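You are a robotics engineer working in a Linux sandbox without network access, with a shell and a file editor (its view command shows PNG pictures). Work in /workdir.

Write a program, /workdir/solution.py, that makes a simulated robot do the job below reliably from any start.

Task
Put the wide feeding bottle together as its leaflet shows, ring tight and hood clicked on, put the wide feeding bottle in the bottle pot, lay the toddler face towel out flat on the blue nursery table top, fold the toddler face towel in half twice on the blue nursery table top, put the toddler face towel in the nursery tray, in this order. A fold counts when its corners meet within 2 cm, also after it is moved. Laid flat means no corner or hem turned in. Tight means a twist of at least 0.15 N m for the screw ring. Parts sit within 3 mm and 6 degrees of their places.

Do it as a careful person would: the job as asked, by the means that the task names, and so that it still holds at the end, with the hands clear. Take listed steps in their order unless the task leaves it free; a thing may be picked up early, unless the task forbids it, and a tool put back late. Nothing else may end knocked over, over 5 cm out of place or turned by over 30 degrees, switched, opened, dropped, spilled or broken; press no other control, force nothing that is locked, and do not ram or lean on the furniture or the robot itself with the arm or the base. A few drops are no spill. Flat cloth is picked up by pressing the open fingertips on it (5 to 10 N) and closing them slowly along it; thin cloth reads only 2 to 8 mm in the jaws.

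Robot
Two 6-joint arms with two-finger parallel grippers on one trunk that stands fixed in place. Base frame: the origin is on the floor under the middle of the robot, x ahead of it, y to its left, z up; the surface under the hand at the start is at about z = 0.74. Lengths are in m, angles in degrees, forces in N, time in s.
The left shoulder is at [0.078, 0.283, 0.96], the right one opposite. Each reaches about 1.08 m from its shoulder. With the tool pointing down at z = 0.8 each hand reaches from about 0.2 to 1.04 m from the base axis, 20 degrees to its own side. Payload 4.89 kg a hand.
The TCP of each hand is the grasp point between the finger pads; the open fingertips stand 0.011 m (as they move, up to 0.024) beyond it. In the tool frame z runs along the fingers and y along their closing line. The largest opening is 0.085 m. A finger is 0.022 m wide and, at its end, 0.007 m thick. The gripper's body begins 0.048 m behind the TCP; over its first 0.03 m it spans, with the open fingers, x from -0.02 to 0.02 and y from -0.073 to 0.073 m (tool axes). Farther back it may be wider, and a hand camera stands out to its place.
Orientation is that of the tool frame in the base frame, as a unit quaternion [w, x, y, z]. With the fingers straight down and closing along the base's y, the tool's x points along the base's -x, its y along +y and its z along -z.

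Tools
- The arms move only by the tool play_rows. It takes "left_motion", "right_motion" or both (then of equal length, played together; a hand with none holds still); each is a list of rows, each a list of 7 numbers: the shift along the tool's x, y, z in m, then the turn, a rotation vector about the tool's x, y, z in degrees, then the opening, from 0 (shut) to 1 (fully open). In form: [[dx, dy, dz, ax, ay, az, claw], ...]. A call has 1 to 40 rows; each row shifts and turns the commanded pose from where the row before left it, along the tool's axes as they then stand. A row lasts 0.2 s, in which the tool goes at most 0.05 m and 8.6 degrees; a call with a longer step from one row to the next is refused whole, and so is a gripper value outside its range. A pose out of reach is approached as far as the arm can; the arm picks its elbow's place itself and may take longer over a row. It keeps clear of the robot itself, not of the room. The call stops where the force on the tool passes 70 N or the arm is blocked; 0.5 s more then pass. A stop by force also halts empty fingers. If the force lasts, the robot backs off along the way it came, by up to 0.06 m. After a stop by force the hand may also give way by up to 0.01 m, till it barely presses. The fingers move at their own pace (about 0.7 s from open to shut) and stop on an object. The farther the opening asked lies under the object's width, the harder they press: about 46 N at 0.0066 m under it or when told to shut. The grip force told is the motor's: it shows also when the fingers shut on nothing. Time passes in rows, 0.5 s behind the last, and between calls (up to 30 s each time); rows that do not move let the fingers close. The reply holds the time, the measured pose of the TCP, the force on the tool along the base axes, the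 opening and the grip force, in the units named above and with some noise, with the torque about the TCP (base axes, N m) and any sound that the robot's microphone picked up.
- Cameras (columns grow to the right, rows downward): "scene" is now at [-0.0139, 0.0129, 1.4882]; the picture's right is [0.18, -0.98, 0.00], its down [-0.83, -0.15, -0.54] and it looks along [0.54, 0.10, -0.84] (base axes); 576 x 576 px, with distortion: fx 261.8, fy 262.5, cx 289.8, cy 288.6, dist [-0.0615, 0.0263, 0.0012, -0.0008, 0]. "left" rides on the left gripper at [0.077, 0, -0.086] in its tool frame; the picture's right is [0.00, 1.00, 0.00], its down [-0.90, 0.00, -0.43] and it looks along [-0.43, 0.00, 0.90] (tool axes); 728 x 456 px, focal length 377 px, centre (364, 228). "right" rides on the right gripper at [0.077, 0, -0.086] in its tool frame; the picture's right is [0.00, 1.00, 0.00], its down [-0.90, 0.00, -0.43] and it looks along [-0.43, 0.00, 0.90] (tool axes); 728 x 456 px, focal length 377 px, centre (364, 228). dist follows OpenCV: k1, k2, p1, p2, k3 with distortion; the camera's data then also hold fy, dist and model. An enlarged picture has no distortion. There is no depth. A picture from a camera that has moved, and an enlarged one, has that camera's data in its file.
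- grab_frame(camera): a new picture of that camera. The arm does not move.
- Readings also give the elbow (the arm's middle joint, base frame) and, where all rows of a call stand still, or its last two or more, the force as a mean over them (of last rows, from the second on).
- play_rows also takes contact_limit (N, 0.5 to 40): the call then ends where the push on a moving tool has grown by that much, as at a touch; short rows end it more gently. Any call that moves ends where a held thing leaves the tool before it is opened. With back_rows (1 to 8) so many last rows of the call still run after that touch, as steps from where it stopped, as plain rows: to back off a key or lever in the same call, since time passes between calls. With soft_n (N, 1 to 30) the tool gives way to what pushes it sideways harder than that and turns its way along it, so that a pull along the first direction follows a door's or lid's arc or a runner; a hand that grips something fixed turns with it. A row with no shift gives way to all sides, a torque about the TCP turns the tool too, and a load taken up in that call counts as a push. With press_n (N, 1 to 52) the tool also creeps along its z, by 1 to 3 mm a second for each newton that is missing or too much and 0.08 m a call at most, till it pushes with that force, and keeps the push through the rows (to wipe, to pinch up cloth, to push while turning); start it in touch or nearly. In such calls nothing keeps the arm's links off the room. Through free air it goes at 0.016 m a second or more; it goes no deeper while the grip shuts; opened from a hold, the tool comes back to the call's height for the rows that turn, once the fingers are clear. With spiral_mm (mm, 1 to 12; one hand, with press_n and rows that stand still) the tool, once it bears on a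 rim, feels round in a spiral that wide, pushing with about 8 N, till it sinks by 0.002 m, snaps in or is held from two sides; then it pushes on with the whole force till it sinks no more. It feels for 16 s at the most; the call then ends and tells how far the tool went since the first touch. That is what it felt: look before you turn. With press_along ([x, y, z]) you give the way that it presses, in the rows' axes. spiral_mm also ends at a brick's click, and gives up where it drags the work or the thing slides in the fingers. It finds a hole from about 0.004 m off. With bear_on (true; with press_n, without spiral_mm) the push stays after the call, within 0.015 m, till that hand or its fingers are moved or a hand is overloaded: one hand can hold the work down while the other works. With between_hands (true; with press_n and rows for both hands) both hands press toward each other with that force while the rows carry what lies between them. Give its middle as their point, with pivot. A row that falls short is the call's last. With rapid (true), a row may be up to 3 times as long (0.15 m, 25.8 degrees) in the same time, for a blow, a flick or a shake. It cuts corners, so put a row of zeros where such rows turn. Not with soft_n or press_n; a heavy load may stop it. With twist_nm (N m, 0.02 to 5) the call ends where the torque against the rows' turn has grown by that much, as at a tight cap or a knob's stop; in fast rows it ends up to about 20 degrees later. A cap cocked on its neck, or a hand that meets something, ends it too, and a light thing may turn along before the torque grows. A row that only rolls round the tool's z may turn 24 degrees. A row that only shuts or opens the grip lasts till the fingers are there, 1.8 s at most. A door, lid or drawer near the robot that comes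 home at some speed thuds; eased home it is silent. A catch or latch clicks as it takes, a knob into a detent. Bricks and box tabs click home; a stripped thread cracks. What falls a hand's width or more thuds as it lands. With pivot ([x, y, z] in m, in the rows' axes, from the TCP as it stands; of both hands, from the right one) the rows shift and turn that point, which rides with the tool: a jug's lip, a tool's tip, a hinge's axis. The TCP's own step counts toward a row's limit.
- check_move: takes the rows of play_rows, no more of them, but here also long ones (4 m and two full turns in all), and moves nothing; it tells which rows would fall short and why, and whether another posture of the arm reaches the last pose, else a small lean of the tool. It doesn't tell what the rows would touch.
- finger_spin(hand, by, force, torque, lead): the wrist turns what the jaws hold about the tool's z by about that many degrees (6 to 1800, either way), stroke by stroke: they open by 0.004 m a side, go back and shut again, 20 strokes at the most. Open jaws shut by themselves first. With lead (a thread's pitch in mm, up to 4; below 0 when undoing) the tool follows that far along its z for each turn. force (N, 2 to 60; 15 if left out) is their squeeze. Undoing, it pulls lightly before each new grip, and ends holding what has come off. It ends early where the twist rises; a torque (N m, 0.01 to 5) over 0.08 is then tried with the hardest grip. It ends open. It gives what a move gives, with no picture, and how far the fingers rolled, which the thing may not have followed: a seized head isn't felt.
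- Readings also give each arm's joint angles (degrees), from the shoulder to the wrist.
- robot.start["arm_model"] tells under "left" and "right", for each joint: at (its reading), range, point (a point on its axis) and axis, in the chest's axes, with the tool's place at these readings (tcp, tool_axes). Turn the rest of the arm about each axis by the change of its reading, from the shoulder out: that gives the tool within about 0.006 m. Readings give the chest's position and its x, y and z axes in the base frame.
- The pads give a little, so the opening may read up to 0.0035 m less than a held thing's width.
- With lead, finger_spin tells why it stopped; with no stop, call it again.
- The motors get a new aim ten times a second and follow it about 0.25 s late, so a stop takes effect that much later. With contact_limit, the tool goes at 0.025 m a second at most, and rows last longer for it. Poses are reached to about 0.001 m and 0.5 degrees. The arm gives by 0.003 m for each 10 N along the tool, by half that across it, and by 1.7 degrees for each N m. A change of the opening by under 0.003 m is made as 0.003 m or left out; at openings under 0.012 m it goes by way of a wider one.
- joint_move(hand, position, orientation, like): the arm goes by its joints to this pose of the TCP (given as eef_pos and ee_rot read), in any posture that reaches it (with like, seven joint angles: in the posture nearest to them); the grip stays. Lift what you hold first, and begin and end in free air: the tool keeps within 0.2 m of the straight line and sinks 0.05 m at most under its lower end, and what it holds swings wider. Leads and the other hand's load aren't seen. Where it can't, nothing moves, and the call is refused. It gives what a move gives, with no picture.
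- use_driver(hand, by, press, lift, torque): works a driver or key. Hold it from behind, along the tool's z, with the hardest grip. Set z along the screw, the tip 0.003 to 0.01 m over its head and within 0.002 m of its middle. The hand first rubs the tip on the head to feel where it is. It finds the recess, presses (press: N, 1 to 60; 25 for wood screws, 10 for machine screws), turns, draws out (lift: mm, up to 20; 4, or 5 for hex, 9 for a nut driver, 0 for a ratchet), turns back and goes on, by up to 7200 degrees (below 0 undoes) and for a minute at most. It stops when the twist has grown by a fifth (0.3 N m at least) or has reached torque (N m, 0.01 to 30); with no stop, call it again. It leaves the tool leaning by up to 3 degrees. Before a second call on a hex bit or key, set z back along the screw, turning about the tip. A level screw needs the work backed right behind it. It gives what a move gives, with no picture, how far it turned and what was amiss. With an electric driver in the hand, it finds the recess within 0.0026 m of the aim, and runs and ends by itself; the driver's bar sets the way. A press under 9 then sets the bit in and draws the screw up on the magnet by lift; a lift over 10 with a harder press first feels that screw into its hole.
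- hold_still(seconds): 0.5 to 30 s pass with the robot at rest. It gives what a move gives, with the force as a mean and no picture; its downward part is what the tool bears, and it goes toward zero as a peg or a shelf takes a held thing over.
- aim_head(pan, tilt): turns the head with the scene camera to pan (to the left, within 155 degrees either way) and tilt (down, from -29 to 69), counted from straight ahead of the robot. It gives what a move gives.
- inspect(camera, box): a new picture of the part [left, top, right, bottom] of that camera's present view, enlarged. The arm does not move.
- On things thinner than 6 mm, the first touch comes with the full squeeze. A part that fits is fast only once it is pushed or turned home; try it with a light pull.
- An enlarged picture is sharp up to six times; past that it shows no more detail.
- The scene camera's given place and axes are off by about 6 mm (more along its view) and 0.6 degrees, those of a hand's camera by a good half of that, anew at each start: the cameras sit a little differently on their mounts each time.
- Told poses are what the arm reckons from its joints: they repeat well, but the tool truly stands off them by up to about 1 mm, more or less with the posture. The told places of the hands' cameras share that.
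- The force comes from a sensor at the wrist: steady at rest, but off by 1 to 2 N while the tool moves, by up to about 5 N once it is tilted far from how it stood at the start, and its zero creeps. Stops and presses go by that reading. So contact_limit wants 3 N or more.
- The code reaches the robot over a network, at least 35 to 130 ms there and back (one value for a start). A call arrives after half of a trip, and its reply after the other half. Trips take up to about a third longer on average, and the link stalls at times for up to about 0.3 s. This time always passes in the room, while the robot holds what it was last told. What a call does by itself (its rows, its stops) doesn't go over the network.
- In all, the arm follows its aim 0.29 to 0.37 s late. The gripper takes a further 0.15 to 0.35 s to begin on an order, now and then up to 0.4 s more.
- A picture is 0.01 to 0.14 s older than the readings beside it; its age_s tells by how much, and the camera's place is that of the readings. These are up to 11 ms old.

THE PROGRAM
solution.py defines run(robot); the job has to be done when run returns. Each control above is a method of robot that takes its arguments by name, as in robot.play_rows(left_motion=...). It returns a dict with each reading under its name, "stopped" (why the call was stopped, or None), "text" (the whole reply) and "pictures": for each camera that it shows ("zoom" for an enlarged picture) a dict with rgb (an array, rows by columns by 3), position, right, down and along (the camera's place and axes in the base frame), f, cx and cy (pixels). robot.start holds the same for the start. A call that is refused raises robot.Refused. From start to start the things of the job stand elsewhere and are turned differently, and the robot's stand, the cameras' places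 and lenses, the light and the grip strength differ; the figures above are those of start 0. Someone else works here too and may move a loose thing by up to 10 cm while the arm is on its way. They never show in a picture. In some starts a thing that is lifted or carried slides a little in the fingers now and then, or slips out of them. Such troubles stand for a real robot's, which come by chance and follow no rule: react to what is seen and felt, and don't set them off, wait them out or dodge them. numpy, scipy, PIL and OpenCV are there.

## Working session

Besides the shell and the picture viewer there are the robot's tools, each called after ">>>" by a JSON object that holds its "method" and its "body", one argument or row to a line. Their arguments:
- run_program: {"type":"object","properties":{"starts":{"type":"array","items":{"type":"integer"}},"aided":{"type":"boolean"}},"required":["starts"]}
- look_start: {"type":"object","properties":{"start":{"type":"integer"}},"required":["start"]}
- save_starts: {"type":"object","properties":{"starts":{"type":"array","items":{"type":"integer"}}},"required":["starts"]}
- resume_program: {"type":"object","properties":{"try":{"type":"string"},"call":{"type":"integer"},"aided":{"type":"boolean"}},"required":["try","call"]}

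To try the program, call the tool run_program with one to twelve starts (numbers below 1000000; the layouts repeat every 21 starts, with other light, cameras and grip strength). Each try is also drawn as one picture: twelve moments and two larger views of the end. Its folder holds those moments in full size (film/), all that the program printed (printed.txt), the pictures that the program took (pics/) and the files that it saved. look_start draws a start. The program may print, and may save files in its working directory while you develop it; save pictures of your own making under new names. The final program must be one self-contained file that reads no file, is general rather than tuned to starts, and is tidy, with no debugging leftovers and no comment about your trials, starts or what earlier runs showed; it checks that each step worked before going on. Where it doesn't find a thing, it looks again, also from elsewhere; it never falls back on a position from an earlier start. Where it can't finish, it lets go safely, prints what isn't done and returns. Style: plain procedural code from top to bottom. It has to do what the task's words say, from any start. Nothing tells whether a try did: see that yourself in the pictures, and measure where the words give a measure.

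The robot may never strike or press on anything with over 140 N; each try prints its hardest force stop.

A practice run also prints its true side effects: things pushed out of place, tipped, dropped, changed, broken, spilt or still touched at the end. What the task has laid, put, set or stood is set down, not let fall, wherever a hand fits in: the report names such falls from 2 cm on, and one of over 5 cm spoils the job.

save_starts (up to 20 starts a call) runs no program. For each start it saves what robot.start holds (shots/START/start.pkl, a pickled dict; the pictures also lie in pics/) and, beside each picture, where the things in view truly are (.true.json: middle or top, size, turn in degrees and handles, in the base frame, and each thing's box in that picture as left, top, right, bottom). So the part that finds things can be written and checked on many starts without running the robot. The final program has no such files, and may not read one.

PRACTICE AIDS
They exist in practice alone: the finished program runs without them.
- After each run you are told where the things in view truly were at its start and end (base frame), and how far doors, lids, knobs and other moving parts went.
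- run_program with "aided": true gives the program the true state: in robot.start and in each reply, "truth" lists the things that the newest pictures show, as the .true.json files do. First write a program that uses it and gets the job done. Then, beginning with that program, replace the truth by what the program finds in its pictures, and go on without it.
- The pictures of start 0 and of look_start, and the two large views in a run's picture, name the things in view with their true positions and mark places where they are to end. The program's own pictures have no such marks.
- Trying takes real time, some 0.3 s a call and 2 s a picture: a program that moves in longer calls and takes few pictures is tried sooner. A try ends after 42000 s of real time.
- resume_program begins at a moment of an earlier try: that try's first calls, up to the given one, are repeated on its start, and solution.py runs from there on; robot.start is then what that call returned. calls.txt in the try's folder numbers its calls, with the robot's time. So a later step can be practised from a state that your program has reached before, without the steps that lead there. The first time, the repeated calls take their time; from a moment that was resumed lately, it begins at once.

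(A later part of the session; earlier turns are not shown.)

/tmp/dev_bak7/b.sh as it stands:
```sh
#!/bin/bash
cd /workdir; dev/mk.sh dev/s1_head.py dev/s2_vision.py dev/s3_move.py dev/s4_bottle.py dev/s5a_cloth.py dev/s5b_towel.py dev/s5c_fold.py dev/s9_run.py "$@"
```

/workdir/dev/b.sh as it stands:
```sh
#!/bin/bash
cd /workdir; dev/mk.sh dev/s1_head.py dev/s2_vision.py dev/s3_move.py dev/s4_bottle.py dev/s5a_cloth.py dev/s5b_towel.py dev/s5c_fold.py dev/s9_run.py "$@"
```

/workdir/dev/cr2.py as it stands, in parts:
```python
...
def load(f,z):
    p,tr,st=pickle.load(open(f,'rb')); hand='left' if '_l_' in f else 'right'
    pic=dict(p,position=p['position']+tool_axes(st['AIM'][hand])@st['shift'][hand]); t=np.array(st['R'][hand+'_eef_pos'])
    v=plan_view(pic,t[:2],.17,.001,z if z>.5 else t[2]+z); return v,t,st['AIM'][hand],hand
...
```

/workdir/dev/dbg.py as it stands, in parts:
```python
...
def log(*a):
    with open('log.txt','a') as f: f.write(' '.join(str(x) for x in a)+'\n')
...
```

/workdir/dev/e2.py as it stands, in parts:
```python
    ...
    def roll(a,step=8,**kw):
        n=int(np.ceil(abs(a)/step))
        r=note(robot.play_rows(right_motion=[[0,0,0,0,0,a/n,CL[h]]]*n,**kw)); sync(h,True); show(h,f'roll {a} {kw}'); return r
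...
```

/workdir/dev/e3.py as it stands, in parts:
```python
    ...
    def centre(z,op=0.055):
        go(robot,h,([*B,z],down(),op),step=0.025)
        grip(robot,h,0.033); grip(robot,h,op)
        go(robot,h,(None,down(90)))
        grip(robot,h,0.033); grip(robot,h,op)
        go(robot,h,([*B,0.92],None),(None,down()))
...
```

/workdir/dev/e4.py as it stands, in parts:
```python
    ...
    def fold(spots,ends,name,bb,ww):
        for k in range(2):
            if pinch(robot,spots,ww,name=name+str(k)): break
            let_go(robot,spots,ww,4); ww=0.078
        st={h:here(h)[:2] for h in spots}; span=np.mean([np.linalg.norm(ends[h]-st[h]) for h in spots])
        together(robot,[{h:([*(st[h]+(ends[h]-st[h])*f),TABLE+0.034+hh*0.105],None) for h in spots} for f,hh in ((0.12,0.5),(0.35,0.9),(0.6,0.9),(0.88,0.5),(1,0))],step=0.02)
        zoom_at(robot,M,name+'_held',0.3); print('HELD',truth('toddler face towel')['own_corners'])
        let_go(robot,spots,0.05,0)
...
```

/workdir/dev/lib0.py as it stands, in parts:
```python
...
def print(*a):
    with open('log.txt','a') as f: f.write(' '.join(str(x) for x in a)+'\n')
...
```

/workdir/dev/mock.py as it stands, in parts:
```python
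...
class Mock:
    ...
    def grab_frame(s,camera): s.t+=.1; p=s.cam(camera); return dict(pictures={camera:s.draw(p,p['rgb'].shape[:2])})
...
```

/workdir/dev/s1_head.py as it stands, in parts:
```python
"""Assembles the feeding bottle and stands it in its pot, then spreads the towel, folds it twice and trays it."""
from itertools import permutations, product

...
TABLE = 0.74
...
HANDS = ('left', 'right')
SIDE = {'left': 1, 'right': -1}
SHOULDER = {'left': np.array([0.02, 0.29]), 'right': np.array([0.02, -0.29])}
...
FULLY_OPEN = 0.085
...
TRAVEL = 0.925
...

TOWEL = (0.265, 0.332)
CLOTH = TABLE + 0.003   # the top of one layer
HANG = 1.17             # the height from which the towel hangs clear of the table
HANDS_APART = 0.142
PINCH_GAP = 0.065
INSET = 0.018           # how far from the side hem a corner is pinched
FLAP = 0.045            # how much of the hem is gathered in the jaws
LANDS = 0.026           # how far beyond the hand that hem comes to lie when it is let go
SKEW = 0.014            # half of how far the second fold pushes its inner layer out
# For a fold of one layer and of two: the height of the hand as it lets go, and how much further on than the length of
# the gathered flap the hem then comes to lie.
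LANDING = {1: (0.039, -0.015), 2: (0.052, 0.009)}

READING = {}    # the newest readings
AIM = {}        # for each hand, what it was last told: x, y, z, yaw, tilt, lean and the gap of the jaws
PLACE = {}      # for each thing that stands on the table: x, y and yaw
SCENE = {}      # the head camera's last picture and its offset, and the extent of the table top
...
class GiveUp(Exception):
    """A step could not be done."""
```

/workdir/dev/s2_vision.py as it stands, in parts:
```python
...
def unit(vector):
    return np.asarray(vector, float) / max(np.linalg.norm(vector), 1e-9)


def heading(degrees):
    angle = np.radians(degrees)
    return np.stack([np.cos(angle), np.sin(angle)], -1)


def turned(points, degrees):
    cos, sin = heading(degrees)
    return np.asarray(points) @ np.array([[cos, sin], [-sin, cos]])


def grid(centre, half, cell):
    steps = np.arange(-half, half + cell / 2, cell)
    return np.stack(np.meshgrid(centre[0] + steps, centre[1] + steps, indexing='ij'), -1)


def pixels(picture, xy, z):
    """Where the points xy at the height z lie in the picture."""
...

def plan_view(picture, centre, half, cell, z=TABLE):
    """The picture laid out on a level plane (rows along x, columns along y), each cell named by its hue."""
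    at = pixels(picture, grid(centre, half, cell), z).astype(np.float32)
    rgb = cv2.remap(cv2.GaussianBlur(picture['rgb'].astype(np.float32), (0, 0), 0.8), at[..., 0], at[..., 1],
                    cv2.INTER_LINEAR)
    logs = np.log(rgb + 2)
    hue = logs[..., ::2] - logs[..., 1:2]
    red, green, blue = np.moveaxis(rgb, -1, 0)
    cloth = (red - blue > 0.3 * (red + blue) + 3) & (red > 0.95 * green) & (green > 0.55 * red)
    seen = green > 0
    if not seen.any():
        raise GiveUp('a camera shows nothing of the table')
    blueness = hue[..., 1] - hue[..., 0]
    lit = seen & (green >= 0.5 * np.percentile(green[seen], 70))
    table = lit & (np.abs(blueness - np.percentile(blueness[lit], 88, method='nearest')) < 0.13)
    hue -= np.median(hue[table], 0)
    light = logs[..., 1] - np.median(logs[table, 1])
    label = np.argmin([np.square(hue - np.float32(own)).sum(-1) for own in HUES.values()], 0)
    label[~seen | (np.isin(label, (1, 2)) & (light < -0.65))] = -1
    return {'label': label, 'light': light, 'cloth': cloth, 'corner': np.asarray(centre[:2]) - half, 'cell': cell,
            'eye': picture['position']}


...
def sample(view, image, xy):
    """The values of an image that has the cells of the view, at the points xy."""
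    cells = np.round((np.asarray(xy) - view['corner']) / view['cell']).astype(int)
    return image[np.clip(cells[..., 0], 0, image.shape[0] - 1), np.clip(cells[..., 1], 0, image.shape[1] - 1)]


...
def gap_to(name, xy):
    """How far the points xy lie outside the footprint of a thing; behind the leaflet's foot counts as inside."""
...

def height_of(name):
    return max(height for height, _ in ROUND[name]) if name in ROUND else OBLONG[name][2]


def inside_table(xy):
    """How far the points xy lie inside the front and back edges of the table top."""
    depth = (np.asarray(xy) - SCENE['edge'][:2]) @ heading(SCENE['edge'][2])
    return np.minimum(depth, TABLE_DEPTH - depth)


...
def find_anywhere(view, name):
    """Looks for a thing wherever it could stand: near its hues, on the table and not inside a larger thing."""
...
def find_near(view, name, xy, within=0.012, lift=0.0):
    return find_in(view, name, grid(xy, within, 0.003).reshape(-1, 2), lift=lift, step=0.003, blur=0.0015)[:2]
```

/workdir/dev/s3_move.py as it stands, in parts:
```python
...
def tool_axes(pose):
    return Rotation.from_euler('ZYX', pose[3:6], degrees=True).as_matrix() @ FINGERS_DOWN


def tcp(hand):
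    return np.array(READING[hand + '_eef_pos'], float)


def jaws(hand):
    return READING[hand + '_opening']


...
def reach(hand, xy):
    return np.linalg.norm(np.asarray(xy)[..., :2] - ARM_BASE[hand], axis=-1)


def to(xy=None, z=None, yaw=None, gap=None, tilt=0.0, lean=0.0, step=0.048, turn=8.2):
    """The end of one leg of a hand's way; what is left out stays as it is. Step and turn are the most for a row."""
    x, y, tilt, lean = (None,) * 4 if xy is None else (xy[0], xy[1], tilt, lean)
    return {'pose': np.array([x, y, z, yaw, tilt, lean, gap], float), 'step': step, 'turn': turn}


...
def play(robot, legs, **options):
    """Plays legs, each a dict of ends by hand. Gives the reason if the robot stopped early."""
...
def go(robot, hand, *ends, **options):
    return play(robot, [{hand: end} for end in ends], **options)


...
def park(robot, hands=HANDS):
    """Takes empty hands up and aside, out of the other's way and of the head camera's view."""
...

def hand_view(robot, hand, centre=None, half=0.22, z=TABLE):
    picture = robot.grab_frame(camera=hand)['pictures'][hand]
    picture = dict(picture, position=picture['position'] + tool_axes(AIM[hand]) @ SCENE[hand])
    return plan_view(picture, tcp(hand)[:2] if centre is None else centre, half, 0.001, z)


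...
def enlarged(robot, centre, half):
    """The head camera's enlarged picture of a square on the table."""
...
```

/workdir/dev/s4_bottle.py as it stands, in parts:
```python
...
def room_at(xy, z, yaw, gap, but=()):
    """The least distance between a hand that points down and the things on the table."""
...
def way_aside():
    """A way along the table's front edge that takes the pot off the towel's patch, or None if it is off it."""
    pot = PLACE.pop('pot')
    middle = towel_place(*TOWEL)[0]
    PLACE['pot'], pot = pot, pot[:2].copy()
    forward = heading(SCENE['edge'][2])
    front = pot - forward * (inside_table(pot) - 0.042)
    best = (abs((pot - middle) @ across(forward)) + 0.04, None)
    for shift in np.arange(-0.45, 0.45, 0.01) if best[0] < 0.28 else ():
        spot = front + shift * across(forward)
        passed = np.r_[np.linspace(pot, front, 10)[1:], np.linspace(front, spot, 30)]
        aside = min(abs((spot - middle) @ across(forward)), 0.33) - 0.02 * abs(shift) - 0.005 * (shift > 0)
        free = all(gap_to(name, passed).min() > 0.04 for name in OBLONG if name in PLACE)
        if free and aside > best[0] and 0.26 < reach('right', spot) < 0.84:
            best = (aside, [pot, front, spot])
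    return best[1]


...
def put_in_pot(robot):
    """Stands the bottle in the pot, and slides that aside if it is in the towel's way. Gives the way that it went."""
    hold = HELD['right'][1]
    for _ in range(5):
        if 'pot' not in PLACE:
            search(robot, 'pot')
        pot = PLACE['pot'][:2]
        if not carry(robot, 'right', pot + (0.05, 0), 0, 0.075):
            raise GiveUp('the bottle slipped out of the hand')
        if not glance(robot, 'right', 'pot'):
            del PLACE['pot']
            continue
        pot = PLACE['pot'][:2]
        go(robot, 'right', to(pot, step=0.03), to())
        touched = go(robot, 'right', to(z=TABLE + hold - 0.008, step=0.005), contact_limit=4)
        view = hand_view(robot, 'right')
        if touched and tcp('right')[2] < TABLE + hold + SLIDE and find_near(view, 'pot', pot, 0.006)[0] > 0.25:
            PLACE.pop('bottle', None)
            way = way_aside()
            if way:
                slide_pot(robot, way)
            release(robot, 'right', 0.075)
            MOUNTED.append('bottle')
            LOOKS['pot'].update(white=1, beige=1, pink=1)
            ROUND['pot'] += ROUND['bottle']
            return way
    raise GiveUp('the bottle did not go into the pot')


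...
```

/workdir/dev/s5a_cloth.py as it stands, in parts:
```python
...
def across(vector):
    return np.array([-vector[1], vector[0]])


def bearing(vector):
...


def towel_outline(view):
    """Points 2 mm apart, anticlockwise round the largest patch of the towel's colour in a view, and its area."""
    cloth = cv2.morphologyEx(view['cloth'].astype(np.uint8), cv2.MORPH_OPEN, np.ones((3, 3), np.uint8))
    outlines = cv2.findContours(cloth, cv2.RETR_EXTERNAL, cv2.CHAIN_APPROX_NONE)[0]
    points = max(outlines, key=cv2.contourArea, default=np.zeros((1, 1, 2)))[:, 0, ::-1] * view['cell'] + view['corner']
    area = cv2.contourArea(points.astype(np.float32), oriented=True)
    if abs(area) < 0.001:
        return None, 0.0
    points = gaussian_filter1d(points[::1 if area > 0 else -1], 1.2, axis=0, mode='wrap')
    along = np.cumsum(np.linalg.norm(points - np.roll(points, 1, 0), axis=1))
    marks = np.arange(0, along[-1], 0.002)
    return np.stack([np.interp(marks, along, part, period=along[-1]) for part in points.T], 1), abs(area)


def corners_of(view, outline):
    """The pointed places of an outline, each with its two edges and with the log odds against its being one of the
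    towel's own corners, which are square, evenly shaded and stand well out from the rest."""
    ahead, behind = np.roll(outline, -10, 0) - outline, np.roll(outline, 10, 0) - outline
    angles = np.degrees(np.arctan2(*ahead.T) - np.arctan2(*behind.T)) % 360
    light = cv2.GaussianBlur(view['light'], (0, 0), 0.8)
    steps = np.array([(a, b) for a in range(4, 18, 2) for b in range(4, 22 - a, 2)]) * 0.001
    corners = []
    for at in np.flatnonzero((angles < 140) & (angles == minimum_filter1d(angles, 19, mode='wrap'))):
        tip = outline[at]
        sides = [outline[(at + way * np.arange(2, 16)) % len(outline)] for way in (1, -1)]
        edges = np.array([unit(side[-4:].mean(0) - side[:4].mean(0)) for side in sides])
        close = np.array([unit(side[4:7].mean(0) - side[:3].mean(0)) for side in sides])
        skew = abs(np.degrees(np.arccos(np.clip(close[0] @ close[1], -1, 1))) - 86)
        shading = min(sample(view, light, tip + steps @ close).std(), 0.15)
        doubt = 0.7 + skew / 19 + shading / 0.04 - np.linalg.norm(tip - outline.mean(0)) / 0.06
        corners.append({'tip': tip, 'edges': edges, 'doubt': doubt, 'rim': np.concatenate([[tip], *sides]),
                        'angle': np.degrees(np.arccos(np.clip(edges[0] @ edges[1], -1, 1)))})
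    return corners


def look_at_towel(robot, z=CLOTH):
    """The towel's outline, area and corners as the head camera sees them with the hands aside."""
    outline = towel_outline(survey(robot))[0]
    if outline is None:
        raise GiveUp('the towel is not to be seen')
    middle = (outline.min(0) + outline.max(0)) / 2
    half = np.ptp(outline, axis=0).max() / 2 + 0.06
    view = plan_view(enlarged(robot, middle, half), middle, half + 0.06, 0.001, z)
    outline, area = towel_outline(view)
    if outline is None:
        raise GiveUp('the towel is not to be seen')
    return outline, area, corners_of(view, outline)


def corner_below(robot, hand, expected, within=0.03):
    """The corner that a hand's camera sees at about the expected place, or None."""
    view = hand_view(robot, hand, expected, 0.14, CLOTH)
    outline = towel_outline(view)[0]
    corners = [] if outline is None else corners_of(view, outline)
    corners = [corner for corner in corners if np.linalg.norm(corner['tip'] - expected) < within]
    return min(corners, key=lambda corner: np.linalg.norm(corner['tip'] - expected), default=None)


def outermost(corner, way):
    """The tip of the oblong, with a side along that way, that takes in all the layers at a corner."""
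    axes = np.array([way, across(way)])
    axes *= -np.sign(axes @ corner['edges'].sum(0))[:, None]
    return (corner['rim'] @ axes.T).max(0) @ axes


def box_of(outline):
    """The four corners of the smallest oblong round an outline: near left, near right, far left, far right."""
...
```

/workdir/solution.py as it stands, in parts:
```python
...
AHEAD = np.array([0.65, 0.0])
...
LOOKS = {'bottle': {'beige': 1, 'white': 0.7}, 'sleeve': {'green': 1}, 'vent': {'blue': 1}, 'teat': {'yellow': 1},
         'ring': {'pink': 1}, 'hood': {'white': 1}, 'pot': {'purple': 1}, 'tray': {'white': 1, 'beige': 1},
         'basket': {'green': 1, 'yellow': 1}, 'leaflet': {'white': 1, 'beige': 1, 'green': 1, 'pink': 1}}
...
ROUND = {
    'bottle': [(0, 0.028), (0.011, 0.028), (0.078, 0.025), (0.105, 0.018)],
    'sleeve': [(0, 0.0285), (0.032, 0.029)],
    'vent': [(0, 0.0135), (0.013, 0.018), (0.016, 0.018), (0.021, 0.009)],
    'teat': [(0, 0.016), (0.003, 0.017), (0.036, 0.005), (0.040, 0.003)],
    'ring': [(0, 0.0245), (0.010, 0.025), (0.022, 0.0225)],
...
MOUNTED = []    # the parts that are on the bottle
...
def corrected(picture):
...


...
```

```bash
cd /workdir; rm -rf /tmp/dev_bak9; cp -r dev /tmp/dev_bak9
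python3 - <<'E'
import re
p='dev/s1_head.py'; s=open(p).read()
a=s.index("TOWEL = (0.265"); b=s.index("READING = {}")
s=s[:a]+'''TOWEL = (0.265, 0.332)
CLOTH = TABLE + 0.003   # the top of one layer
HANG = 1.17             # the height at which two hands hold the towel clear of the table
HIGH = 1.43             # the height at which one hand holds it while the other takes its lowest tip
HANDS_APART = 0.142
PINCH_GAP = 0.065
INSET = 0.018           # how far from the side hem a corner is pinched
FLAP = 0.045            # how much of the hem is gathered in the jaws
LANDS = 0.03            # how far beyond the hand that hem comes to lie when it is let go
SKEW = 0.012            # half of how far the second fold pushes its inner layer out

'''+s[b:]
s=s.replace("from itertools import permutations, product","from itertools import product")
open(p,'w').write(s)

p='dev/s2_vision.py'; s=open(p).read()
s=s.replace('''def plan_view(picture, centre, half, cell, z=TABLE):
    """The picture laid out on a level plane (rows along x, columns along y), each cell named by its hue."""
    at = pixels(picture, grid(centre, half, cell), z).astype(np.float32)
    rgb = cv2.remap(cv2.GaussianBlur(picture['rgb'].astype(np.float32), (0, 0), 0.8), at[..., 0], at[..., 1],
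                    cv2.INTER_LINEAR)
    logs = np.log(rgb + 2)
    hue = logs[..., ::2] - logs[..., 1:2]
    red, green, blue = np.moveaxis(rgb, -1, 0)
    cloth = (red - blue > 0.3 * (red + blue) + 3) & (red > 0.95 * green) & (green > 0.55 * red)
    seen = green > 0
''','''def smoothed(picture):
    return cv2.GaussianBlur(picture['rgb'].astype(np.float32), (0, 0), 0.8)


def towel_coloured(rgb):
    red, green, blue = np.moveaxis(rgb, -1, 0)
    mask = (red - blue > 0.3 * (red + blue) + 3) & (red > 0.95 * green) & (green > 0.55 * red)
    return cv2.morphologyEx(mask.astype(np.uint8), cv2.MORPH_OPEN, np.ones((3, 3), np.uint8))


def plan_view(picture, centre, half, cell, z=TABLE):
    """The picture laid out on a level plane (rows along x, columns along y), each cell named by its hue."""
    at = pixels(picture, grid(centre, half, cell), z).astype(np.float32)
    rgb = cv2.remap(smoothed(picture), at[..., 0], at[..., 1], cv2.INTER_LINEAR)
    logs = np.log(rgb + 2)
    hue = logs[..., ::2] - logs[..., 1:2]
    green = rgb[..., 1]
    seen = green > 0
''')
s=s.replace('''    return {'label': label, 'light': light, 'cloth': cloth, 'corner': np.asarray(centre[:2]) - half, 'cell': cell,
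            'eye': picture['position']}''','''    return {'label': label, 'light': light, 'cloth': towel_coloured(rgb), 'corner': np.asarray(centre[:2]) - half,
            'cell': cell, 'eye': picture['position']}''')
open(p,'w').write(s)

p='dev/s3_move.py'; s=open(p).read()
s=s.replace('''def hand_view(robot, hand, centre=None, half=0.22, z=TABLE):
    picture = robot.grab_frame(camera=hand)['pictures'][hand]
    picture = dict(picture, position=picture['position'] + tool_axes(AIM[hand]) @ SCENE[hand])
    return plan_view(picture, tcp(hand)[:2] if centre is None else centre, half, 0.001, z)
''','''def hand_picture(robot, hand):
    picture = robot.grab_frame(camera=hand)['pictures'][hand]
    return dict(picture, position=picture['position'] + tool_axes(AIM[hand]) @ SCENE[hand])


def hand_view(robot, hand, centre=None, half=0.22, z=TABLE):
    return plan_view(hand_picture(robot, hand), tcp(hand)[:2] if centre is None else centre, half, 0.001, z)
''')
open(p,'w').write(s)

p='dev/s5a_cloth.py'; s=open(p).read()
s=s.replace('''    cloth = cv2.morphologyEx(view['cloth'].astype(np.uint8), cv2.MORPH_OPEN, np.ones((3, 3), np.uint8))
    outlines = cv2.findContours(cloth, cv2.RETR_EXTERNAL, cv2.CHAIN_APPROX_NONE)[0]
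''','''    outlines = cv2.findContours(view['cloth'], cv2.RETR_EXTERNAL, cv2.CHAIN_APPROX_NONE)[0]
''')
a=s.index("def corners_of"); b=s.index("def look_at_towel")
s=s[:a]+'''def corners_of(outline):
    """The pointed places of an outline, each with its two edges, their angle and the outline's points close by."""
    ahead, behind = np.roll(outline, -10, 0) - outline, np.roll(outline, 10, 0) - outline
    angles = np.degrees(np.arctan2(*ahead.T) - np.arctan2(*behind.T)) % 360
    corners = []
    for at in np.flatnonzero((angles < 140) & (angles == minimum_filter1d(angles, 19, mode='wrap'))):
        sides = [outline[(at + way * np.arange(2, 16)) % len(outline)] for way in (1, -1)]
        edges = np.array([unit(side[-4:].mean(0) - side[:4].mean(0)) for side in sides])
        corners.append({'tip': outline[at], 'edges': edges, 'rim': np.concatenate([[outline[at]], *sides]),
                        'angle': np.degrees(np.arccos(np.clip(edges[0] @ edges[1], -1, 1)))})
    return corners


def corner_near(outline, place, within):
    corners = [] if outline is None else corners_of(outline)
    corners = [corner for corner in corners if np.linalg.norm(corner['tip'] - place) < within]
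    return min(corners, key=lambda corner: np.linalg.norm(corner['tip'] - place), default=None)


'''+s[b:]
s=s.replace('''    """The towel's outline, area and corners as the head camera sees them with the hands aside."""''','''    """The towel's outline and area as the head camera sees them with the hands aside."""''')
s=s.replace('''    view = plan_view(enlarged(robot, middle, half), middle, half + 0.06, 0.001, z)
    outline, area = towel_outline(view)
''','''    outline, area = towel_outline(plan_view(enlarged(robot, middle, half), middle, half + 0.06, 0.001, z))
''').replace("return outline, area, corners_of(view, outline)","return outline, area")
a=s.index("    view = hand_view(robot, hand, expected, 0.14"); b=s.index("def outermost")
s=s[:a]+'''    return corner_near(towel_outline(hand_view(robot, hand, expected, 0.14, CLOTH))[0], expected, within)


'''+s[b:]
s+='''

def hem_shows(view, corner, toward):
    """How plainly the hem from a corner toward a point runs on, as a line, over the cloth that it lies on."""
    light = cv2.GaussianBlur(view['light'], (0, 0), 1.0)
    hem = corner['edges'][np.argmax(corner['edges'] @ (toward - corner['tip']))]
    strengths = []
    for angle in bearing(hem) + np.arange(-12, 13, 3):
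        points = corner['tip'] + 0.05 * hem + turned(grid((0.045, 0), 0.025, 0.001)[:, 15:-15], angle)
        steps = np.diff(sample(view, light, points), axis=1) * sample(view, cv2.erode(view['cloth'], None, iterations=3), points[:, 1:])
        strengths.append(np.abs(np.median(steps, 0)).max())
    return max(strengths)


def lowest_tip(pictures, line):
    """The place at which to pinch the lowest tip of the towel that hangs along a line, from pictures taken at its
    side: what shows as cloth in all of them. None if nothing does."""
    spots = grid(line, 0.15, 0.003).reshape(-1, 2)
    masks = [np.pad(towel_coloured(smoothed(picture))[1:-1, 1:-1], 1) for picture in pictures]

    def cloth_at(z):
        inside = spots
        for picture, mask in zip(pictures, masks):
            column, row = np.clip(pixels(picture, inside, z), 0, np.array(mask.shape[::-1]) - 1).round().astype(int).T
            inside = inside[mask[row, column] > 0]
        return inside

    for z in np.arange(HIGH - 0.46, HIGH - 0.06, 0.003):
        tip = cloth_at(z)
        if len(tip) > 2:
            over = cloth_at(z + 0.018)
            over = over[np.linalg.norm(over - tip[len(tip) // 2], axis=1) < 0.04]
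            if len(over) > 8:
                return np.r_[over.mean(0), z + 0.018]
    return None
'''
open(p,'w').write(s)
E
cat > dev/s5b_towel.py <<'E'


# ---------------------------------------------------------------- pinching cloth

def spot_grip(spot, yaw):
    """A pinch that closes on a spot from both sides."""
    return {'start': spot, 'end': spot, 'yaw': yaw, 'lean': 0.0, 'gap': PINCH_GAP}


def edge_grip(point, inward, yaw, lean=0.0, flap=FLAP, gap=PINCH_GAP):
    """A pinch of an edge at a point: one finger pins the cloth a flap's length in, and the other, which the lean
    brings lower, sweeps up to it."""
    return {'start': point + inward * (flap - gap / 2), 'end': point + inward * (flap - 0.003), 'yaw': yaw, 'gap': gap,
            'lean': lean * np.sign(inward @ heading(yaw + 90))}


def corner_grip(corner, toward):
    """A pinch of a corner, on the hem that leads toward a point."""
    which = np.argmax(corner['edges'] @ (toward - corner['tip']))
    hem = corner['edges'][which]
    inset = INSET + max(0.0, FLAP * (corner['edges'][1 - which] @ hem))
    return edge_grip(corner['tip'] + inset * hem, across(hem) * (1 - 2 * which), bearing(hem))


def can_grip(hand, grip):
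    """Tells if a hand can make a pinch, and sets its yaw to one that the wrist can take."""
    grip['yaw'] = (grip['yaw'] + 90 * SIDE[hand] + 180) % 360 - 180 - 90 * SIDE[hand]
    if grip['yaw'] * SIDE[hand] > 60 or abs(grip['yaw'] - bearing(grip['start'] - SHOULDER[hand])) > 168:
        grip.update(yaw=grip['yaw'] - 180 * np.sign(grip['yaw']), lean=-grip['lean'])
    return (0.3 < reach(hand, grip['start']) < 0.88 and inside_table(grip['start']) > 0.008
            and room_at(grip['start'], TABLE + 0.028, grip['yaw'], grip['gap']) > 0.001)


def has_cloth(hand):
    return 0.0008 < jaws(hand) < 0.035 and AIM[hand][6] < 0.001


def holders():
    return [hand for hand in HANDS if has_cloth(hand)]


def hover(robot, grips, z=0.82):
    """Brings the open hands over their pinches, from the sides where there are two."""
    park(robot, [hand for hand in HANDS if hand not in grips and not has_cloth(hand)])
    side = 0.04 * (len(grips) - 1)
    play(robot, [{hand: to(z=max(AIM[hand][2], TRAVEL)) for hand in grips},
                 {hand: to(grip['start'] + (0, side * SIDE[hand]), 0.94, grip['yaw'], grip['gap'], step=0.09, turn=20)
                  for hand, grip in grips.items()}, {hand: to() for hand in grips}], rapid=True)
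    play(robot, [{hand: to(grip['start'], TRAVEL) for hand, grip in grips.items()}, {hand: to(z=z) for hand in grips},
                 {hand: to() for hand in grips}])


def pinch(robot, grips, low):
    """Presses the open fingertips on the cloth, from a height just over it, closes them and lifts a little.
    Tells if all the hands then hold cloth."""
    if play(robot, [{hand: to(grip['start'], yaw=grip['yaw'], lean=grip['lean']) for hand, grip in grips.items()},
                    {hand: to(z=low, step=0.012) for hand in grips}]):
        return False
    for _ in range(3):
        play(robot, [{hand: to() for hand in grips}] * 6, press_n=7)
        if all(READING[hand + '_contact_force'][2] > 4 for hand in grips):
            break
    closing = [{hand: to(grip['start'] + (grip['end'] - grip['start']) * part, gap=grip['gap'] * (1 - part),
                         lean=grip['lean']) for hand, grip in grips.items()} for part in (*np.linspace(0, 1, 9), 1)]
    play(robot, closing, press_n=7)
    play(robot, [{hand: to(z=tcp(hand)[2] + 0.012, step=0.008) for hand in grips}, {hand: to() for hand in grips}])
    return all(map(has_cloth, grips))


def let_go(robot, hands, gap=PINCH_GAP):
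    """Opens the hands, draws them back along their fingers and lifts them."""
    outs = {hand: AIM[hand][:3] - 0.045 * tool_axes(AIM[hand])[:, 2] for hand in hands}
    play(robot, [{hand: to(gap=gap) for hand in hands},
                 {hand: to(out, out[2], tilt=AIM[hand][4], lean=AIM[hand][5], step=0.015) for hand, out in outs.items()},
                 {hand: to(out, max(out[2], TRAVEL)) for hand, out in outs.items()}])


def lean_toward(hand, way, degrees):
    """The lean that tips the hand's body that far along a way, and with it the flap in its jaws."""
    return -degrees * np.sign(way @ heading(AIM[hand][3] + 90))


def pinch_corners(robot, corners, toward):
    """Pinches a corner with each hand that has one, after a look from close by; if one fails, they let go again."""
    grips = {hand: corner_grip(corner, toward[hand]) for hand, corner in corners.items()}
    if not all([can_grip(hand, grip) for hand, grip in grips.items()]):
        return False
    hover(robot, grips)
    seen = {hand: corner_below(robot, hand, corner['tip']) for hand, corner in corners.items()}
    if None not in seen.values():
        for hand, key in product(corners, ('start', 'end')):
            grips[hand][key] = grips[hand][key] + seen[hand]['tip'] - corners[hand]['tip']
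        if pinch(robot, grips, TABLE + 0.036):
            return True
    let_go(robot, corners)
    return False


def pinch_middle(robot, outline, turn):
    """Pinches the towel well inside its outline, however it lies."""
    if any(gap_to(name, outline.mean(0)) < 0.02 for name in ('basket', 'tray') if name in PLACE):
        outline = look_at_towel(robot, TABLE + 0.035)[0]
    spots = grid(outline.mean(0), 0.1, 0.01).reshape(-1, 2)
    depths = np.array([cv2.pointPolygonTest(outline.astype(np.float32), tuple(spot), True) for spot in spots])
    for name in PLACE:
        depths = np.minimum(depths, np.abs(gap_to(name, spots)) - (0.06 if name in ('pot', 'leaflet') else 0.02))
    spot = spots[depths.argmax()]
    hand = min(HANDS, key=lambda one: reach(one, spot))
    yaws = np.roll([0, -90, -45], turn) * SIDE[hand]
    grip = spot_grip(spot, max(yaws, key=lambda yaw: min(room_at(spot, 0.78, yaw, PINCH_GAP, ['basket']), 0.01)))
    hover(robot, {hand: grip}, 0.86)
    view = hand_view(robot, hand, spot, 0.1, TABLE + 0.02)
    if sample(view, view['cloth'], grid(spot, 0.016, 0.004)).mean() > 0.5:
        go(robot, hand, to(z=0.78, step=0.005), contact_limit=5)
        if pinch(robot, {hand: grip}, AIM[hand][2]):
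            return
    let_go(robot, [hand])


# ---------------------------------------------------------------- spreading the towel

def towel_place():
    """The middle and yaw of the roomiest place for the flat towel, its long side across, and how long a run-up there
    is to its near side. At worst it reaches over the rim of the basket or the tray."""
    box = np.array([(-1, 1), (-1, -1), (1, -1), (1, 1)]) * TOWEL / 2
    sides = np.concatenate([np.linspace(box[at - 1], box[at], 6)[1:] for at in range(4)])
    middles = grid(SCENE['middle'], 0.168, 0.008).reshape(-1, 2)
    best = (-9.0,)
    for yaw in range(-20, 21, 5):
        points, corners = middles[:, None] + turned(sides, yaw), middles[:, None] + turned(box, yaw)
        firm = [inside_table(corners).min(1) + 0.005,
                0.9 - np.maximum(reach('left', corners[:, 3]), reach('right', corners[:, 2]))]
        firm += [gap_to(name, points[:, 14:]).min(1) - 0.025 * (name == 'leaflet') for name in PLACE]
        run_up = np.minimum((corners[:, :2, 0].min(1) - 0.28) / heading(yaw)[0], 0.1)
        if 'pot' in PLACE:
            offset = turned(PLACE['pot'][:2] - middles, -yaw)
            beyond = np.abs(offset) - box[3]
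            firm += [np.linalg.norm(np.maximum(beyond, 0), axis=1) + np.minimum(beyond.max(1), 0) - 0.04,
                     gap_to('pot', corners).min(1) - 0.06]
            in_front = (offset[:, 0] < 0) & (beyond[:, 1] < 0.045)
            run_up = np.where(in_front, np.minimum(run_up, beyond[:, 0] - 0.045), run_up)
        rooms = np.minimum(firm + [gap_to(name, points).min(1) for name in PLACE], 0.06)
        score = rooms.min(0) + 0.3 * rooms.mean(0) + 3 * np.minimum(firm, 0).sum(0) + 0.25 * np.minimum(run_up, 0.07)
        at = np.argmax(score - 0.02 * np.linalg.norm(middles - SCENE['middle'], axis=1))
        if score[at] - 2e-4 * abs(yaw) > best[0]:
            best = (score[at] - 2e-4 * abs(yaw), middles[at], yaw, run_up[at])
    return best[1:]


def hanging_line(holder):
    return np.array([0.58, 0.07 * SIDE[holder]])


def holding_high(hand):
    return to(hanging_line(hand), HIGH, -50 * SIDE[hand], tilt=-30, step=0.045)


def from_the_side(hand, xy, z, yaw, short=0.0, **rest):
    """An end for a hand that points nearly level, from its own side, and stays that far short of a place."""
    return to(xy[:2] - short * heading(-yaw * SIDE[hand]), z, -yaw * SIDE[hand], tilt=-80, **rest)


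def take_lowest_tip(robot, holder, taker):
    """The free hand looks at the hanging towel from two sides and pinches its lowest tip. Tells if it has it."""
    line, pictures = hanging_line(holder), []
    for yaw in (55, 20):
        go(robot, taker, from_the_side(taker, line, 1.12, yaw, 0.18, gap=FULLY_OPEN, step=0.07, turn=16), to(),
           rapid=True)
        pictures.append(hand_picture(robot, taker))
    tip = lowest_tip(pictures, line)
    if tip is not None:
        go(robot, taker, from_the_side(taker, tip, tip[2], 50, 0.11), to())
        tip = lowest_tip([pictures[1], hand_picture(robot, taker)], line)
    if tip is None:
        return False
    z = max(tip[2], HIGH - 0.42)
    go(robot, taker, from_the_side(taker, tip, z, 50, 0.09), from_the_side(taker, tip, z, 50, step=0.025), to(),
       to(gap=0))
    if has_cloth(taker):
        return True
    go(robot, taker, to(gap=FULLY_OPEN), from_the_side(taker, tip, z, 50, 0.12))
    return False


def change_hands(robot, holder, taker, length):
    """The two hands that hold the towel change places, the upper for the lower, and the one that was up lets go."""
    line, low = hanging_line(taker), HIGH - 0.9 * length
    halfway = {hand: to((line[0], SIDE[hand] * np.clip(0.42 * length, 0.05, 0.11)), HIGH - length / 2, -50 * SIDE[hand],
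                        tilt=-55, step=0.045) for hand in HANDS}
    play(robot, [halfway, {taker: holding_high(taker), holder: from_the_side(holder, line, low, 50, 0.025)}])
    go(robot, holder, to(gap=FULLY_OPEN), from_the_side(holder, line, low, 55, 0.18, step=0.035))


def take_diagonal(robot):
    """Hands the towel from hand to hand by its lowest tip, till the two hold opposite corners. Tells if they do."""
    holder, = holders()
    taker = HANDS[holder == 'left']
    go(robot, taker, to(gap=FULLY_OPEN))
    park(robot, [taker])
    go(robot, holder, to(z=max(AIM[holder][2], 1.0), step=0.035),
       to(hanging_line(holder) + (0, 0.08 * SIDE[holder]), 1.25, -50 * SIDE[holder], tilt=-15), holding_high(holder))
    for _ in range(7):
        if not has_cloth(holder):
            break
        if take_lowest_tip(robot, holder, taker):
            length = np.linalg.norm(tcp(holder) - tcp(taker))
            if length > 0.345:
                return True
            change_hands(robot, holder, taker, length)
            holder, taker = taker, holder
    go(robot, taker, to(hanging_line(taker) + (-0.1, 0.25 * SIDE[taker]), 1.12, tilt=-30))
    park(robot, [taker])
    go(robot, holder, to(SCENE['middle'], HANG), to(z=0.82, step=0.03))
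    let_go(robot, [holder])
    return False


def held_line(middle, yaw, width, z, lean=0, **pace):
    """Ends for both hands side by side about a place, no higher than the arms reach there."""
    spots = {hand: middle + SIDE[hand] * width / 2 * heading(yaw + 90) for hand in HANDS}
    z = min([z] + [0.95 + 2 * max(0.875 - reach(hand, spot), 0) for hand, spot in spots.items()])
    return {hand: to(spot, z, yaw - 90 * SIDE[hand], lean=-lean * SIDE[hand], **pace) for hand, spot in spots.items()}


def draw_taut(robot, width):
    """Hangs the towel between the hands, at first that far apart, and draws it taut. Gives how far apart they then
    are, or 0 if one has lost it."""
    middle = towel_place()[0]
    play(robot, [held_line(middle, 0, width, HANG, step=0.04), {hand: to() for hand in HANDS}])
    if len(holders()) == 2:
        play(robot, [held_line(middle, 0, 0.44, HANG, step=0.004)], contact_limit=3)
    return np.linalg.norm(tcp('left') - tcp('right')) * (len(holders()) == 2)


def draw_out(robot, width, way):
    """Draws the towel that hangs between the hands out over its place. The way has, for each leg, how far beyond the
    place's near side the hands are, their height and their lean."""
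    middle, yaw, run_up = towel_place()
    way = [(TOWEL[0] / 2, HANG, 0), (-run_up, HANG, 0), *[(-run_up, way[0][1], 0)] * 3, *way[1:]]
    play(robot, [held_line(middle + (part - TOWEL[0] / 2) * heading(yaw), yaw, width, z, lean, step=0.03)
                 for part, z, lean in way] + [{hand: to() for hand in HANDS}])
    return heading(yaw)


def take_long_hem(robot):
    """Lays the towel, held by opposite corners, down as a triangle. Its two other corners then stand out side by side,
    each a long hem away from the farther hand; the nearer hand lets go and pinches the one that lies on top."""
    taut = draw_taut(robot, np.linalg.norm(tcp('left') - tcp('right')) - 0.02)
    if not taut:
        return
    forward = draw_out(robot, taut - 0.008, [(0, TABLE + 0.25, 0), (0.06, TABLE + 0.17, 0), (0.2, TABLE + 0.08, 0)])
    between = (tcp('left') + tcp('right'))[:2] / 2 - 0.16 * forward
    view = plan_view(enlarged(robot, between, 0.18), between, 0.2, 0.001, CLOTH)
    choices = []
    for hand, other in (HANDS, HANDS[::-1]):
        corner = corner_near(towel_outline(view)[0], between + 0.05 * SIDE[hand] * across(forward), 0.055)
        if corner:
            choices.append((hem_shows(view, corner, tcp(other)[:2]), hand, other, corner))
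    _, hand, other, corner = max(choices, key=lambda choice: choice[0], default=(0, *HANDS, None))
    let_go(robot, [hand])
    for _ in range(2 if corner else 0):
        if pinch_corners(robot, {hand: corner}, {hand: tcp(other)[:2]}):
            break


def lay_flat(robot):
    """Lifts the towel by the two pinched corners and, if they are the ends of a long hem, lays it out. If they are
    not, one hand lets go."""
    between = tcp('left')[:2] - tcp('right')[:2]
    halfway = (tcp('left')[:2] - between / 2 + towel_place()[0]) / 2
    width = max(np.linalg.norm(between) - 0.015, HANDS_APART)
    play(robot, [{hand: to(z=0.96, step=0.035) for hand in HANDS},
                 held_line(halfway, bearing(-across(between)) / 2, width, 1.09, step=0.04)])
    taut = draw_taut(robot, width)
    if abs(taut + 0.03 - TOWEL[1]) < 0.035:
        draw_out(robot, taut - 0.005, [(0, TABLE + TOWEL[0], 0), (0.055, TABLE + TOWEL[0] - 0.055, 0),
                                       (TOWEL[0] - LANDS - 0.025, TABLE + 0.05, 20), (TOWEL[0] - LANDS, TABLE + 0.04, 20)])
        let_go(robot, HANDS, 0.05)
    elif taut:
        let_go(robot, [max(HANDS, key=jaws)])


def spread_towel(robot, anew):
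    """Opens the towel in the air and lays it out, till it lies flat with its long side across. Where only a corner or
    a hem is amiss, it lays it once more by a hem that is in order. Gives the corners, in the order of box_of."""
    touch_ups = 0
    for turn in range(14):
        if not holders():
            outline, area = look_at_towel(robot)
            corners = [corner_near(outline, place, 0.03) for place in box_of(outline)]
            corners = [corner if corner and abs(corner['angle'] - 90) < 22 else None for corner in corners]
            hems = [pair for pair in (corners[:2], corners[2:]) if None not in pair
                    and abs(np.linalg.norm(pair[0]['tip'] - pair[1]['tip']) - TOWEL[1]) < 0.028]
            if len(hems) == 2 and (turn or not anew):
                tips = np.array([corner['tip'] for corner in corners])
                if np.linalg.norm(tips[:2] - tips[2:], axis=1).min() > TOWEL[0] - 0.024:
                    return tips
            if hems and area > 0.6 * np.prod(TOWEL) and touch_ups < 3:
                left, right = hems[touch_ups // 2 % len(hems)]
                touch_ups += 1
                pinch_corners(robot, {'left': left, 'right': right}, {'left': right['tip'], 'right': left['tip']})
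            else:
                touch_ups = 0
                pinch_middle(robot, outline, turn)
        if len(holders()) == 1 and take_diagonal(robot):
            take_long_hem(robot)
        if len(holders()) == 2:
            lay_flat(robot)
    raise GiveUp('the towel does not lie flat')
E
cat > dev/s5c_fold.py <<'E'


# ---------------------------------------------------------------- folding the towel

def hem_grips(tips, inward):
    """Pinches, by hand, at both ends of the hem between a left and a right corner, and whether both can be made."""
    hem = unit(tips[1] - tips[0])
    grips = {hand: edge_grip(tip + INSET * SIDE[hand] * hem, inward, bearing(SIDE[hand] * hem))
             for hand, tip in zip(HANDS, tips)}
    return grips, all([can_grip(hand, grip) for hand, grip in grips.items()])


def fold_gauge(robot, hand, way):
    """Measures a fold that is about to be let go, along the side hem under the hand's camera: how far ahead of the
    hand the resting hem lies, how far behind it the crease, and how far to the side that side hem. None if it can't."""
    view = hand_view(robot, hand, half=0.17, z=CLOTH)
    points = grid((0, 0), 0.17, 0.001)[view['cloth'] > 0]
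    along, out = points @ way, points @ -heading(AIM[hand][3])
    if np.sum(along > 0.02) < 200:
        return None
    side = np.sort(out[along > 0.02])[-30]
    band = np.sort(along[(out > side - 0.035) & (out < side - 0.005)])
    return (band[-30], -band[30], side) if len(band) > 1000 else None


def swing_over(robot, stays, insets, way, length, rest, still_to_go):
    """Folds the pinched hem over, in an arc low enough to leave the rest where it lies, down to the height rest.
    Halfway each hand looks at the corner that it heads for; it stops a little short, and goes the last bit by what it
    measures there. Tells if it came out right."""
    starts = {hand: tcp(hand)[:2] for hand in stays}

    def follow(arc):
        play(robot, [{hand: to(start + part * (stays[hand] + insets[hand] - 0.06 * way - start),
                               TABLE + rest + rise * (length - 0.07), step=0.018) for hand, start in starts.items()}
                     for part, rise in arc])

    follow([(0.15, 0.15), (0.42, 0.27), (0.65, 0.27), (0.65, 0.27)])
    seen = {hand: corner_below(robot, hand, tip, 0.04) for hand, tip in stays.items()}
    stays = {hand: outermost(seen[hand], way) if seen[hand] else tip for hand, tip in stays.items()}
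    follow([(0.88, 0.14), (1, 0), (1, 0)])
    for _ in range(3):
        gauges = {hand: fold_gauge(robot, hand, way) for hand in stays}
        if None in gauges.values() or not all(map(has_cloth, stays)):
            return False
        ahead = {hand: still_to_go(*gauge[:2]) for hand, gauge in gauges.items()}
        if not all(0.015 < gauges[hand][0] - ahead[hand] < 0.07 for hand in stays):
            return False
        inward = {hand: heading(AIM[hand][3]) for hand in stays}
        shifts = {hand: ahead[hand] * way + (insets[hand] @ inward[hand] - gauges[hand][2]) * inward[hand] for hand in stays}
        if max(map(np.linalg.norm, shifts.values())) < 0.004:
            break
        play(robot, [{hand: to(AIM[hand][:2] + part * shift, TABLE + rest + rise, step=0.01) for hand, shift in shifts.items()}
                     for part, rise in ((0.5, 0.008), (1, 0), (1, 0))])
    return True


def folded_box(robot, depth, width, layers):
    """The corners, in the order of box_of, if the towel lies as a tidy oblong of about that size; else None."""
    outline, area = look_at_towel(robot, CLOTH + 0.0025 * layers)
    box = box_of(outline)
    sides = np.linalg.norm(box[[2, 1]] - box[0], axis=1)
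    return box if np.abs(sides - 0.008 - (depth, width)).max() < 0.025 and area > 0.83 * sides.prod() else None


def fold_lengthwise(robot, tips):
    """Folds the flat towel with both hands, its far hem onto the near one, till the crease lies halfway. The upper
    layer is put down a little to the right, since the second fold will push its left end out."""
    stays, moves = tips.reshape(2, 2, 2)
    hem, way = unit(stays[1] - stays[0]), unit((stays - moves).sum(0))
    grips, possible = hem_grips(moves, way)
    if not possible or not hem_grips(stays - 0.03 * way, -way)[1]:
        return False
    hover(robot, grips)
    seen = [corner_below(robot, hand, tip) for hand, tip in zip(HANDS, moves)]
    if None in seen:
        return False
    folded = pinch(robot, hem_grips(np.array([outermost(corner, way) for corner in seen]), way)[0], TABLE + 0.033)
    if folded:
        insets = {hand: ((INSET - 0.003) * SIDE[hand] + SKEW) * hem for hand in HANDS}
        folded = swing_over(robot, dict(zip(HANDS, stays)), insets, way, TOWEL[0], 0.039,
                            lambda ahead, behind: 1.65 * (ahead + behind - TOWEL[0] / 2))
        play(robot, [{hand: to(AIM[hand][:2] + 0.008 * way, TABLE + 0.044, lean=lean_toward(hand, way, 25))
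                      for hand in HANDS}])
    let_go(robot, HANDS, 0.075)
    return folded


def fold_across(robot):
    """Folds the left end of the strip onto its right end, with one hand that takes both layers."""
    for attempt in range(4):
        box = folded_box(robot, TOWEL[0] / 2, TOWEL[1], 2)
        if box is None:
            return False
        tips, creases = box.reshape(2, 2, 2)
        way, inset = unit(tips[1] - tips[0]), 0.45 * (creases - tips).mean(0)
        hand = 'left' if reach('left', tips[1] + inset) < max(0.85, reach('right', tips[0] + inset)) else 'right'
        grip = edge_grip(tips[0] + inset, way, bearing(inset), 6 + attempt, 0.05, 0.07)
        can_grip(hand, grip)
        hover(robot, {hand: grip}, 0.83)
        seen = corner_below(robot, hand, tips[0])
        if seen is None:
            continue
        for key in ('start', 'end'):
            grip[key] = grip[key] + outermost(seen, way) - tips[0]
        if pinch(robot, {hand: grip}, TABLE + 0.036) and jaws(hand) > 0.0058:
            folded = swing_over(robot, {hand: tips[1]}, {hand: inset - 0.005 * unit(inset)}, way, TOWEL[1], 0.052,
                                lambda ahead, behind: ahead - 0.054)
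            let_go(robot, [hand])
            return folded
        let_go(robot, [hand], grip['gap'])
    return False


def lay_folded(robot, length, middle, yaw, floor, lean=28):
    """Lifts the folded towel by its last fold and lays it down, loose ends first. The hand leans back as far as makes
    up for how the layers shift on each other in the bend."""
    back, hang = heading(yaw + 90), length - 0.03
    lean *= np.sign(AIM['right'][5])
    end = middle + back * (length / 2 - 0.046)
    start, high = end - back * (hang + 0.02), TABLE + hang + 0.08
    if 'pot' in PLACE and gap_to('pot', np.linspace(AIM['right'][:2], start, 20)).min() < 0.09:
        high = TABLE + hang + height_of('bottle') + 0.03
    go(robot, 'right', to(AIM['right'][:2] - heading(AIM['right'][3] + 90) * hang / 2, TABLE + hang, step=0.015),
       to(z=high, step=0.03), to(start, high, yaw, lean=lean, step=0.03), to(), to(), to(z=floor + hang + 0.006, step=0.015),
       to(start + 0.03 * back, floor + hang - 0.019, lean=lean, step=0.015), to(end, floor + 0.046, lean=lean, step=0.015), to())
    kept = has_cloth('right')
    let_go(robot, ['right'], 0.04)
    return kept


def grip_folded(robot):
    """Pinches all the layers at the last fold. Gives the folded towel's length, or None."""
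    for _ in range(3):
        box = folded_box(robot, TOWEL[0] / 2, TOWEL[1] / 2, 4)
        if box is None:
            return None
        left, right = box[::2].mean(0), box[1::2].mean(0)
        grip = edge_grip(left, unit(right - left), bearing(across(right - left)), 10, 0.06, FULLY_OPEN)
        hover(robot, {'right': grip}, 0.83)
        if pinch(robot, {'right': grip}, TABLE + 0.04) and jaws('right') > 0.0085:
            return np.linalg.norm(right - left)
        let_go(robot, ['right'], FULLY_OPEN)
    return None


def put_in_tray(robot):
    length = grip_folded(robot)
    if length is None or not lay_folded(robot, length, PLACE['tray'][:2], (PLACE['tray'][2] + 45) % 90 - 45, TABLE + 0.004):
        return False
    box = folded_box(robot, TOWEL[0] / 2, TOWEL[1] / 2, 6)
    return box is not None and gap_to('tray', box).max() < 0.012


def do_towel(robot):
    for attempt in range(5):
        if fold_lengthwise(robot, spread_towel(robot, attempt > 0)) and fold_across(robot) and put_in_tray(robot):
            return
    raise GiveUp('the towel is not folded in the tray')
E
```

```text
(no output)
```

```bash
cd /workdir; python3 - <<'E'
p='dev/s2_vision.py'; s=open(p).read()
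s=s.replace('''def height_of(name):
    return max''','''def height_of(name):
    name = 'bottle' if name == 'pot' and 'bottle' in MOUNTED else name
    return max''')
open(p,'w').write(s)
p='dev/s4_bottle.py'; s=open(p).read()
s=s.replace('''            LOOKS['pot'].update(white=1, beige=1, pink=1)
            ROUND['pot'] += ROUND['bottle']
''','')
s=s.replace("middle = towel_place(*TOWEL)[0]","middle = towel_place()[0]")
s=s.replace("if best[0] < 0.28 else ()","if best[0] < 0.32 else ()").replace("across(forward)), 0.33) - 0.02","across(forward)), 0.34) - 0.02")
open(p,'w').write(s)
p='dev/s5c_fold.py'; s=open(p).read()
s=s.replace("if not all(0.015 < gauges[hand][0] - ahead[hand] < 0.07 for hand in stays):","if not all(abs(ahead[hand]) < 0.05 and 0.015 < gauges[hand][0] - ahead[hand] < 0.07 for hand in stays):")
open(p,'w').write(s)
E
dev/b.sh; cat > /tmp/t1.py <<'E'
import sys,pickle,glob,numpy as np,cv2
exec(open('/workdir/solution.py').read())
for d in ('runs/024_start29','runs/024_start32','runs/024_start21'):
  fs=sorted(glob.glob(d+'/*_glance_return_pot.pkl')+glob.glob(d+'/*_glance_search.pkl')+glob.glob(d+'/*_s_survey_look_at_towel.pkl')[:4])
  for f in fs:
    p,tr,st=pickle.load(open(f,'rb')); PLACE.clear(); PLACE.update(st['PLACE']); SCENE['edge']=st['edge']; SCENE['offset']=st['offset']
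    t=[q for q in tr if q['name']=='bottle pot' and 'centre' in q]
    if not t: continue
    c=np.array(t[0]['centre'][:2])
    if '_s_' in f: v=plan_view(corrected(p),AHEAD,.8,.002); a=(0,c)
    else:
        hand='left' if '_l_' in f else 'right'
        pic=dict(p,position=p['position']+tool_axes(st['AIM'][hand])@st['shift'][hand]); v=plan_view(pic,st['R'][hand+'_eef_pos'][:2],.22,.001)
        a=find_near(v,'pot',c+.012,.033)
    b=find_anywhere(v,'pot')
    print(f[5:],'near %.2f'%a[0],np.round((a[1]-c)*1000),'any %.2f'%b[0],np.round((b[1]-c)*1000))
E
python3 /tmp/t1.py
```

```text
024_start29/361_r_glance_return_pot.pkl near 0.63 [1. 1.] any 0.62 [1. 1.]
024_start29/369_r_glance_return_pot.pkl near 0.61 [1. 0.] any 0.58 [1. 0.]
024_start32/328_r_glance_return_pot.pkl near 0.59 [-1.  0.] any 0.55 [-0. -0.]
024_start32/332_r_glance_return_pot.pkl near 0.58 [-1.  0.] any 0.57 [-1.  0.]
024_start32/336_r_glance_return_pot.pkl near 0.59 [-1.  0.] any 0.58 [-1. -0.]
024_start32/340_r_glance_return_pot.pkl near 0.59 [0. 0.] any 0.57 [-0. -0.]
024_start32/344_r_glance_return_pot.pkl near 0.62 [-1.  0.] any 0.59 [-1. -0.]
```

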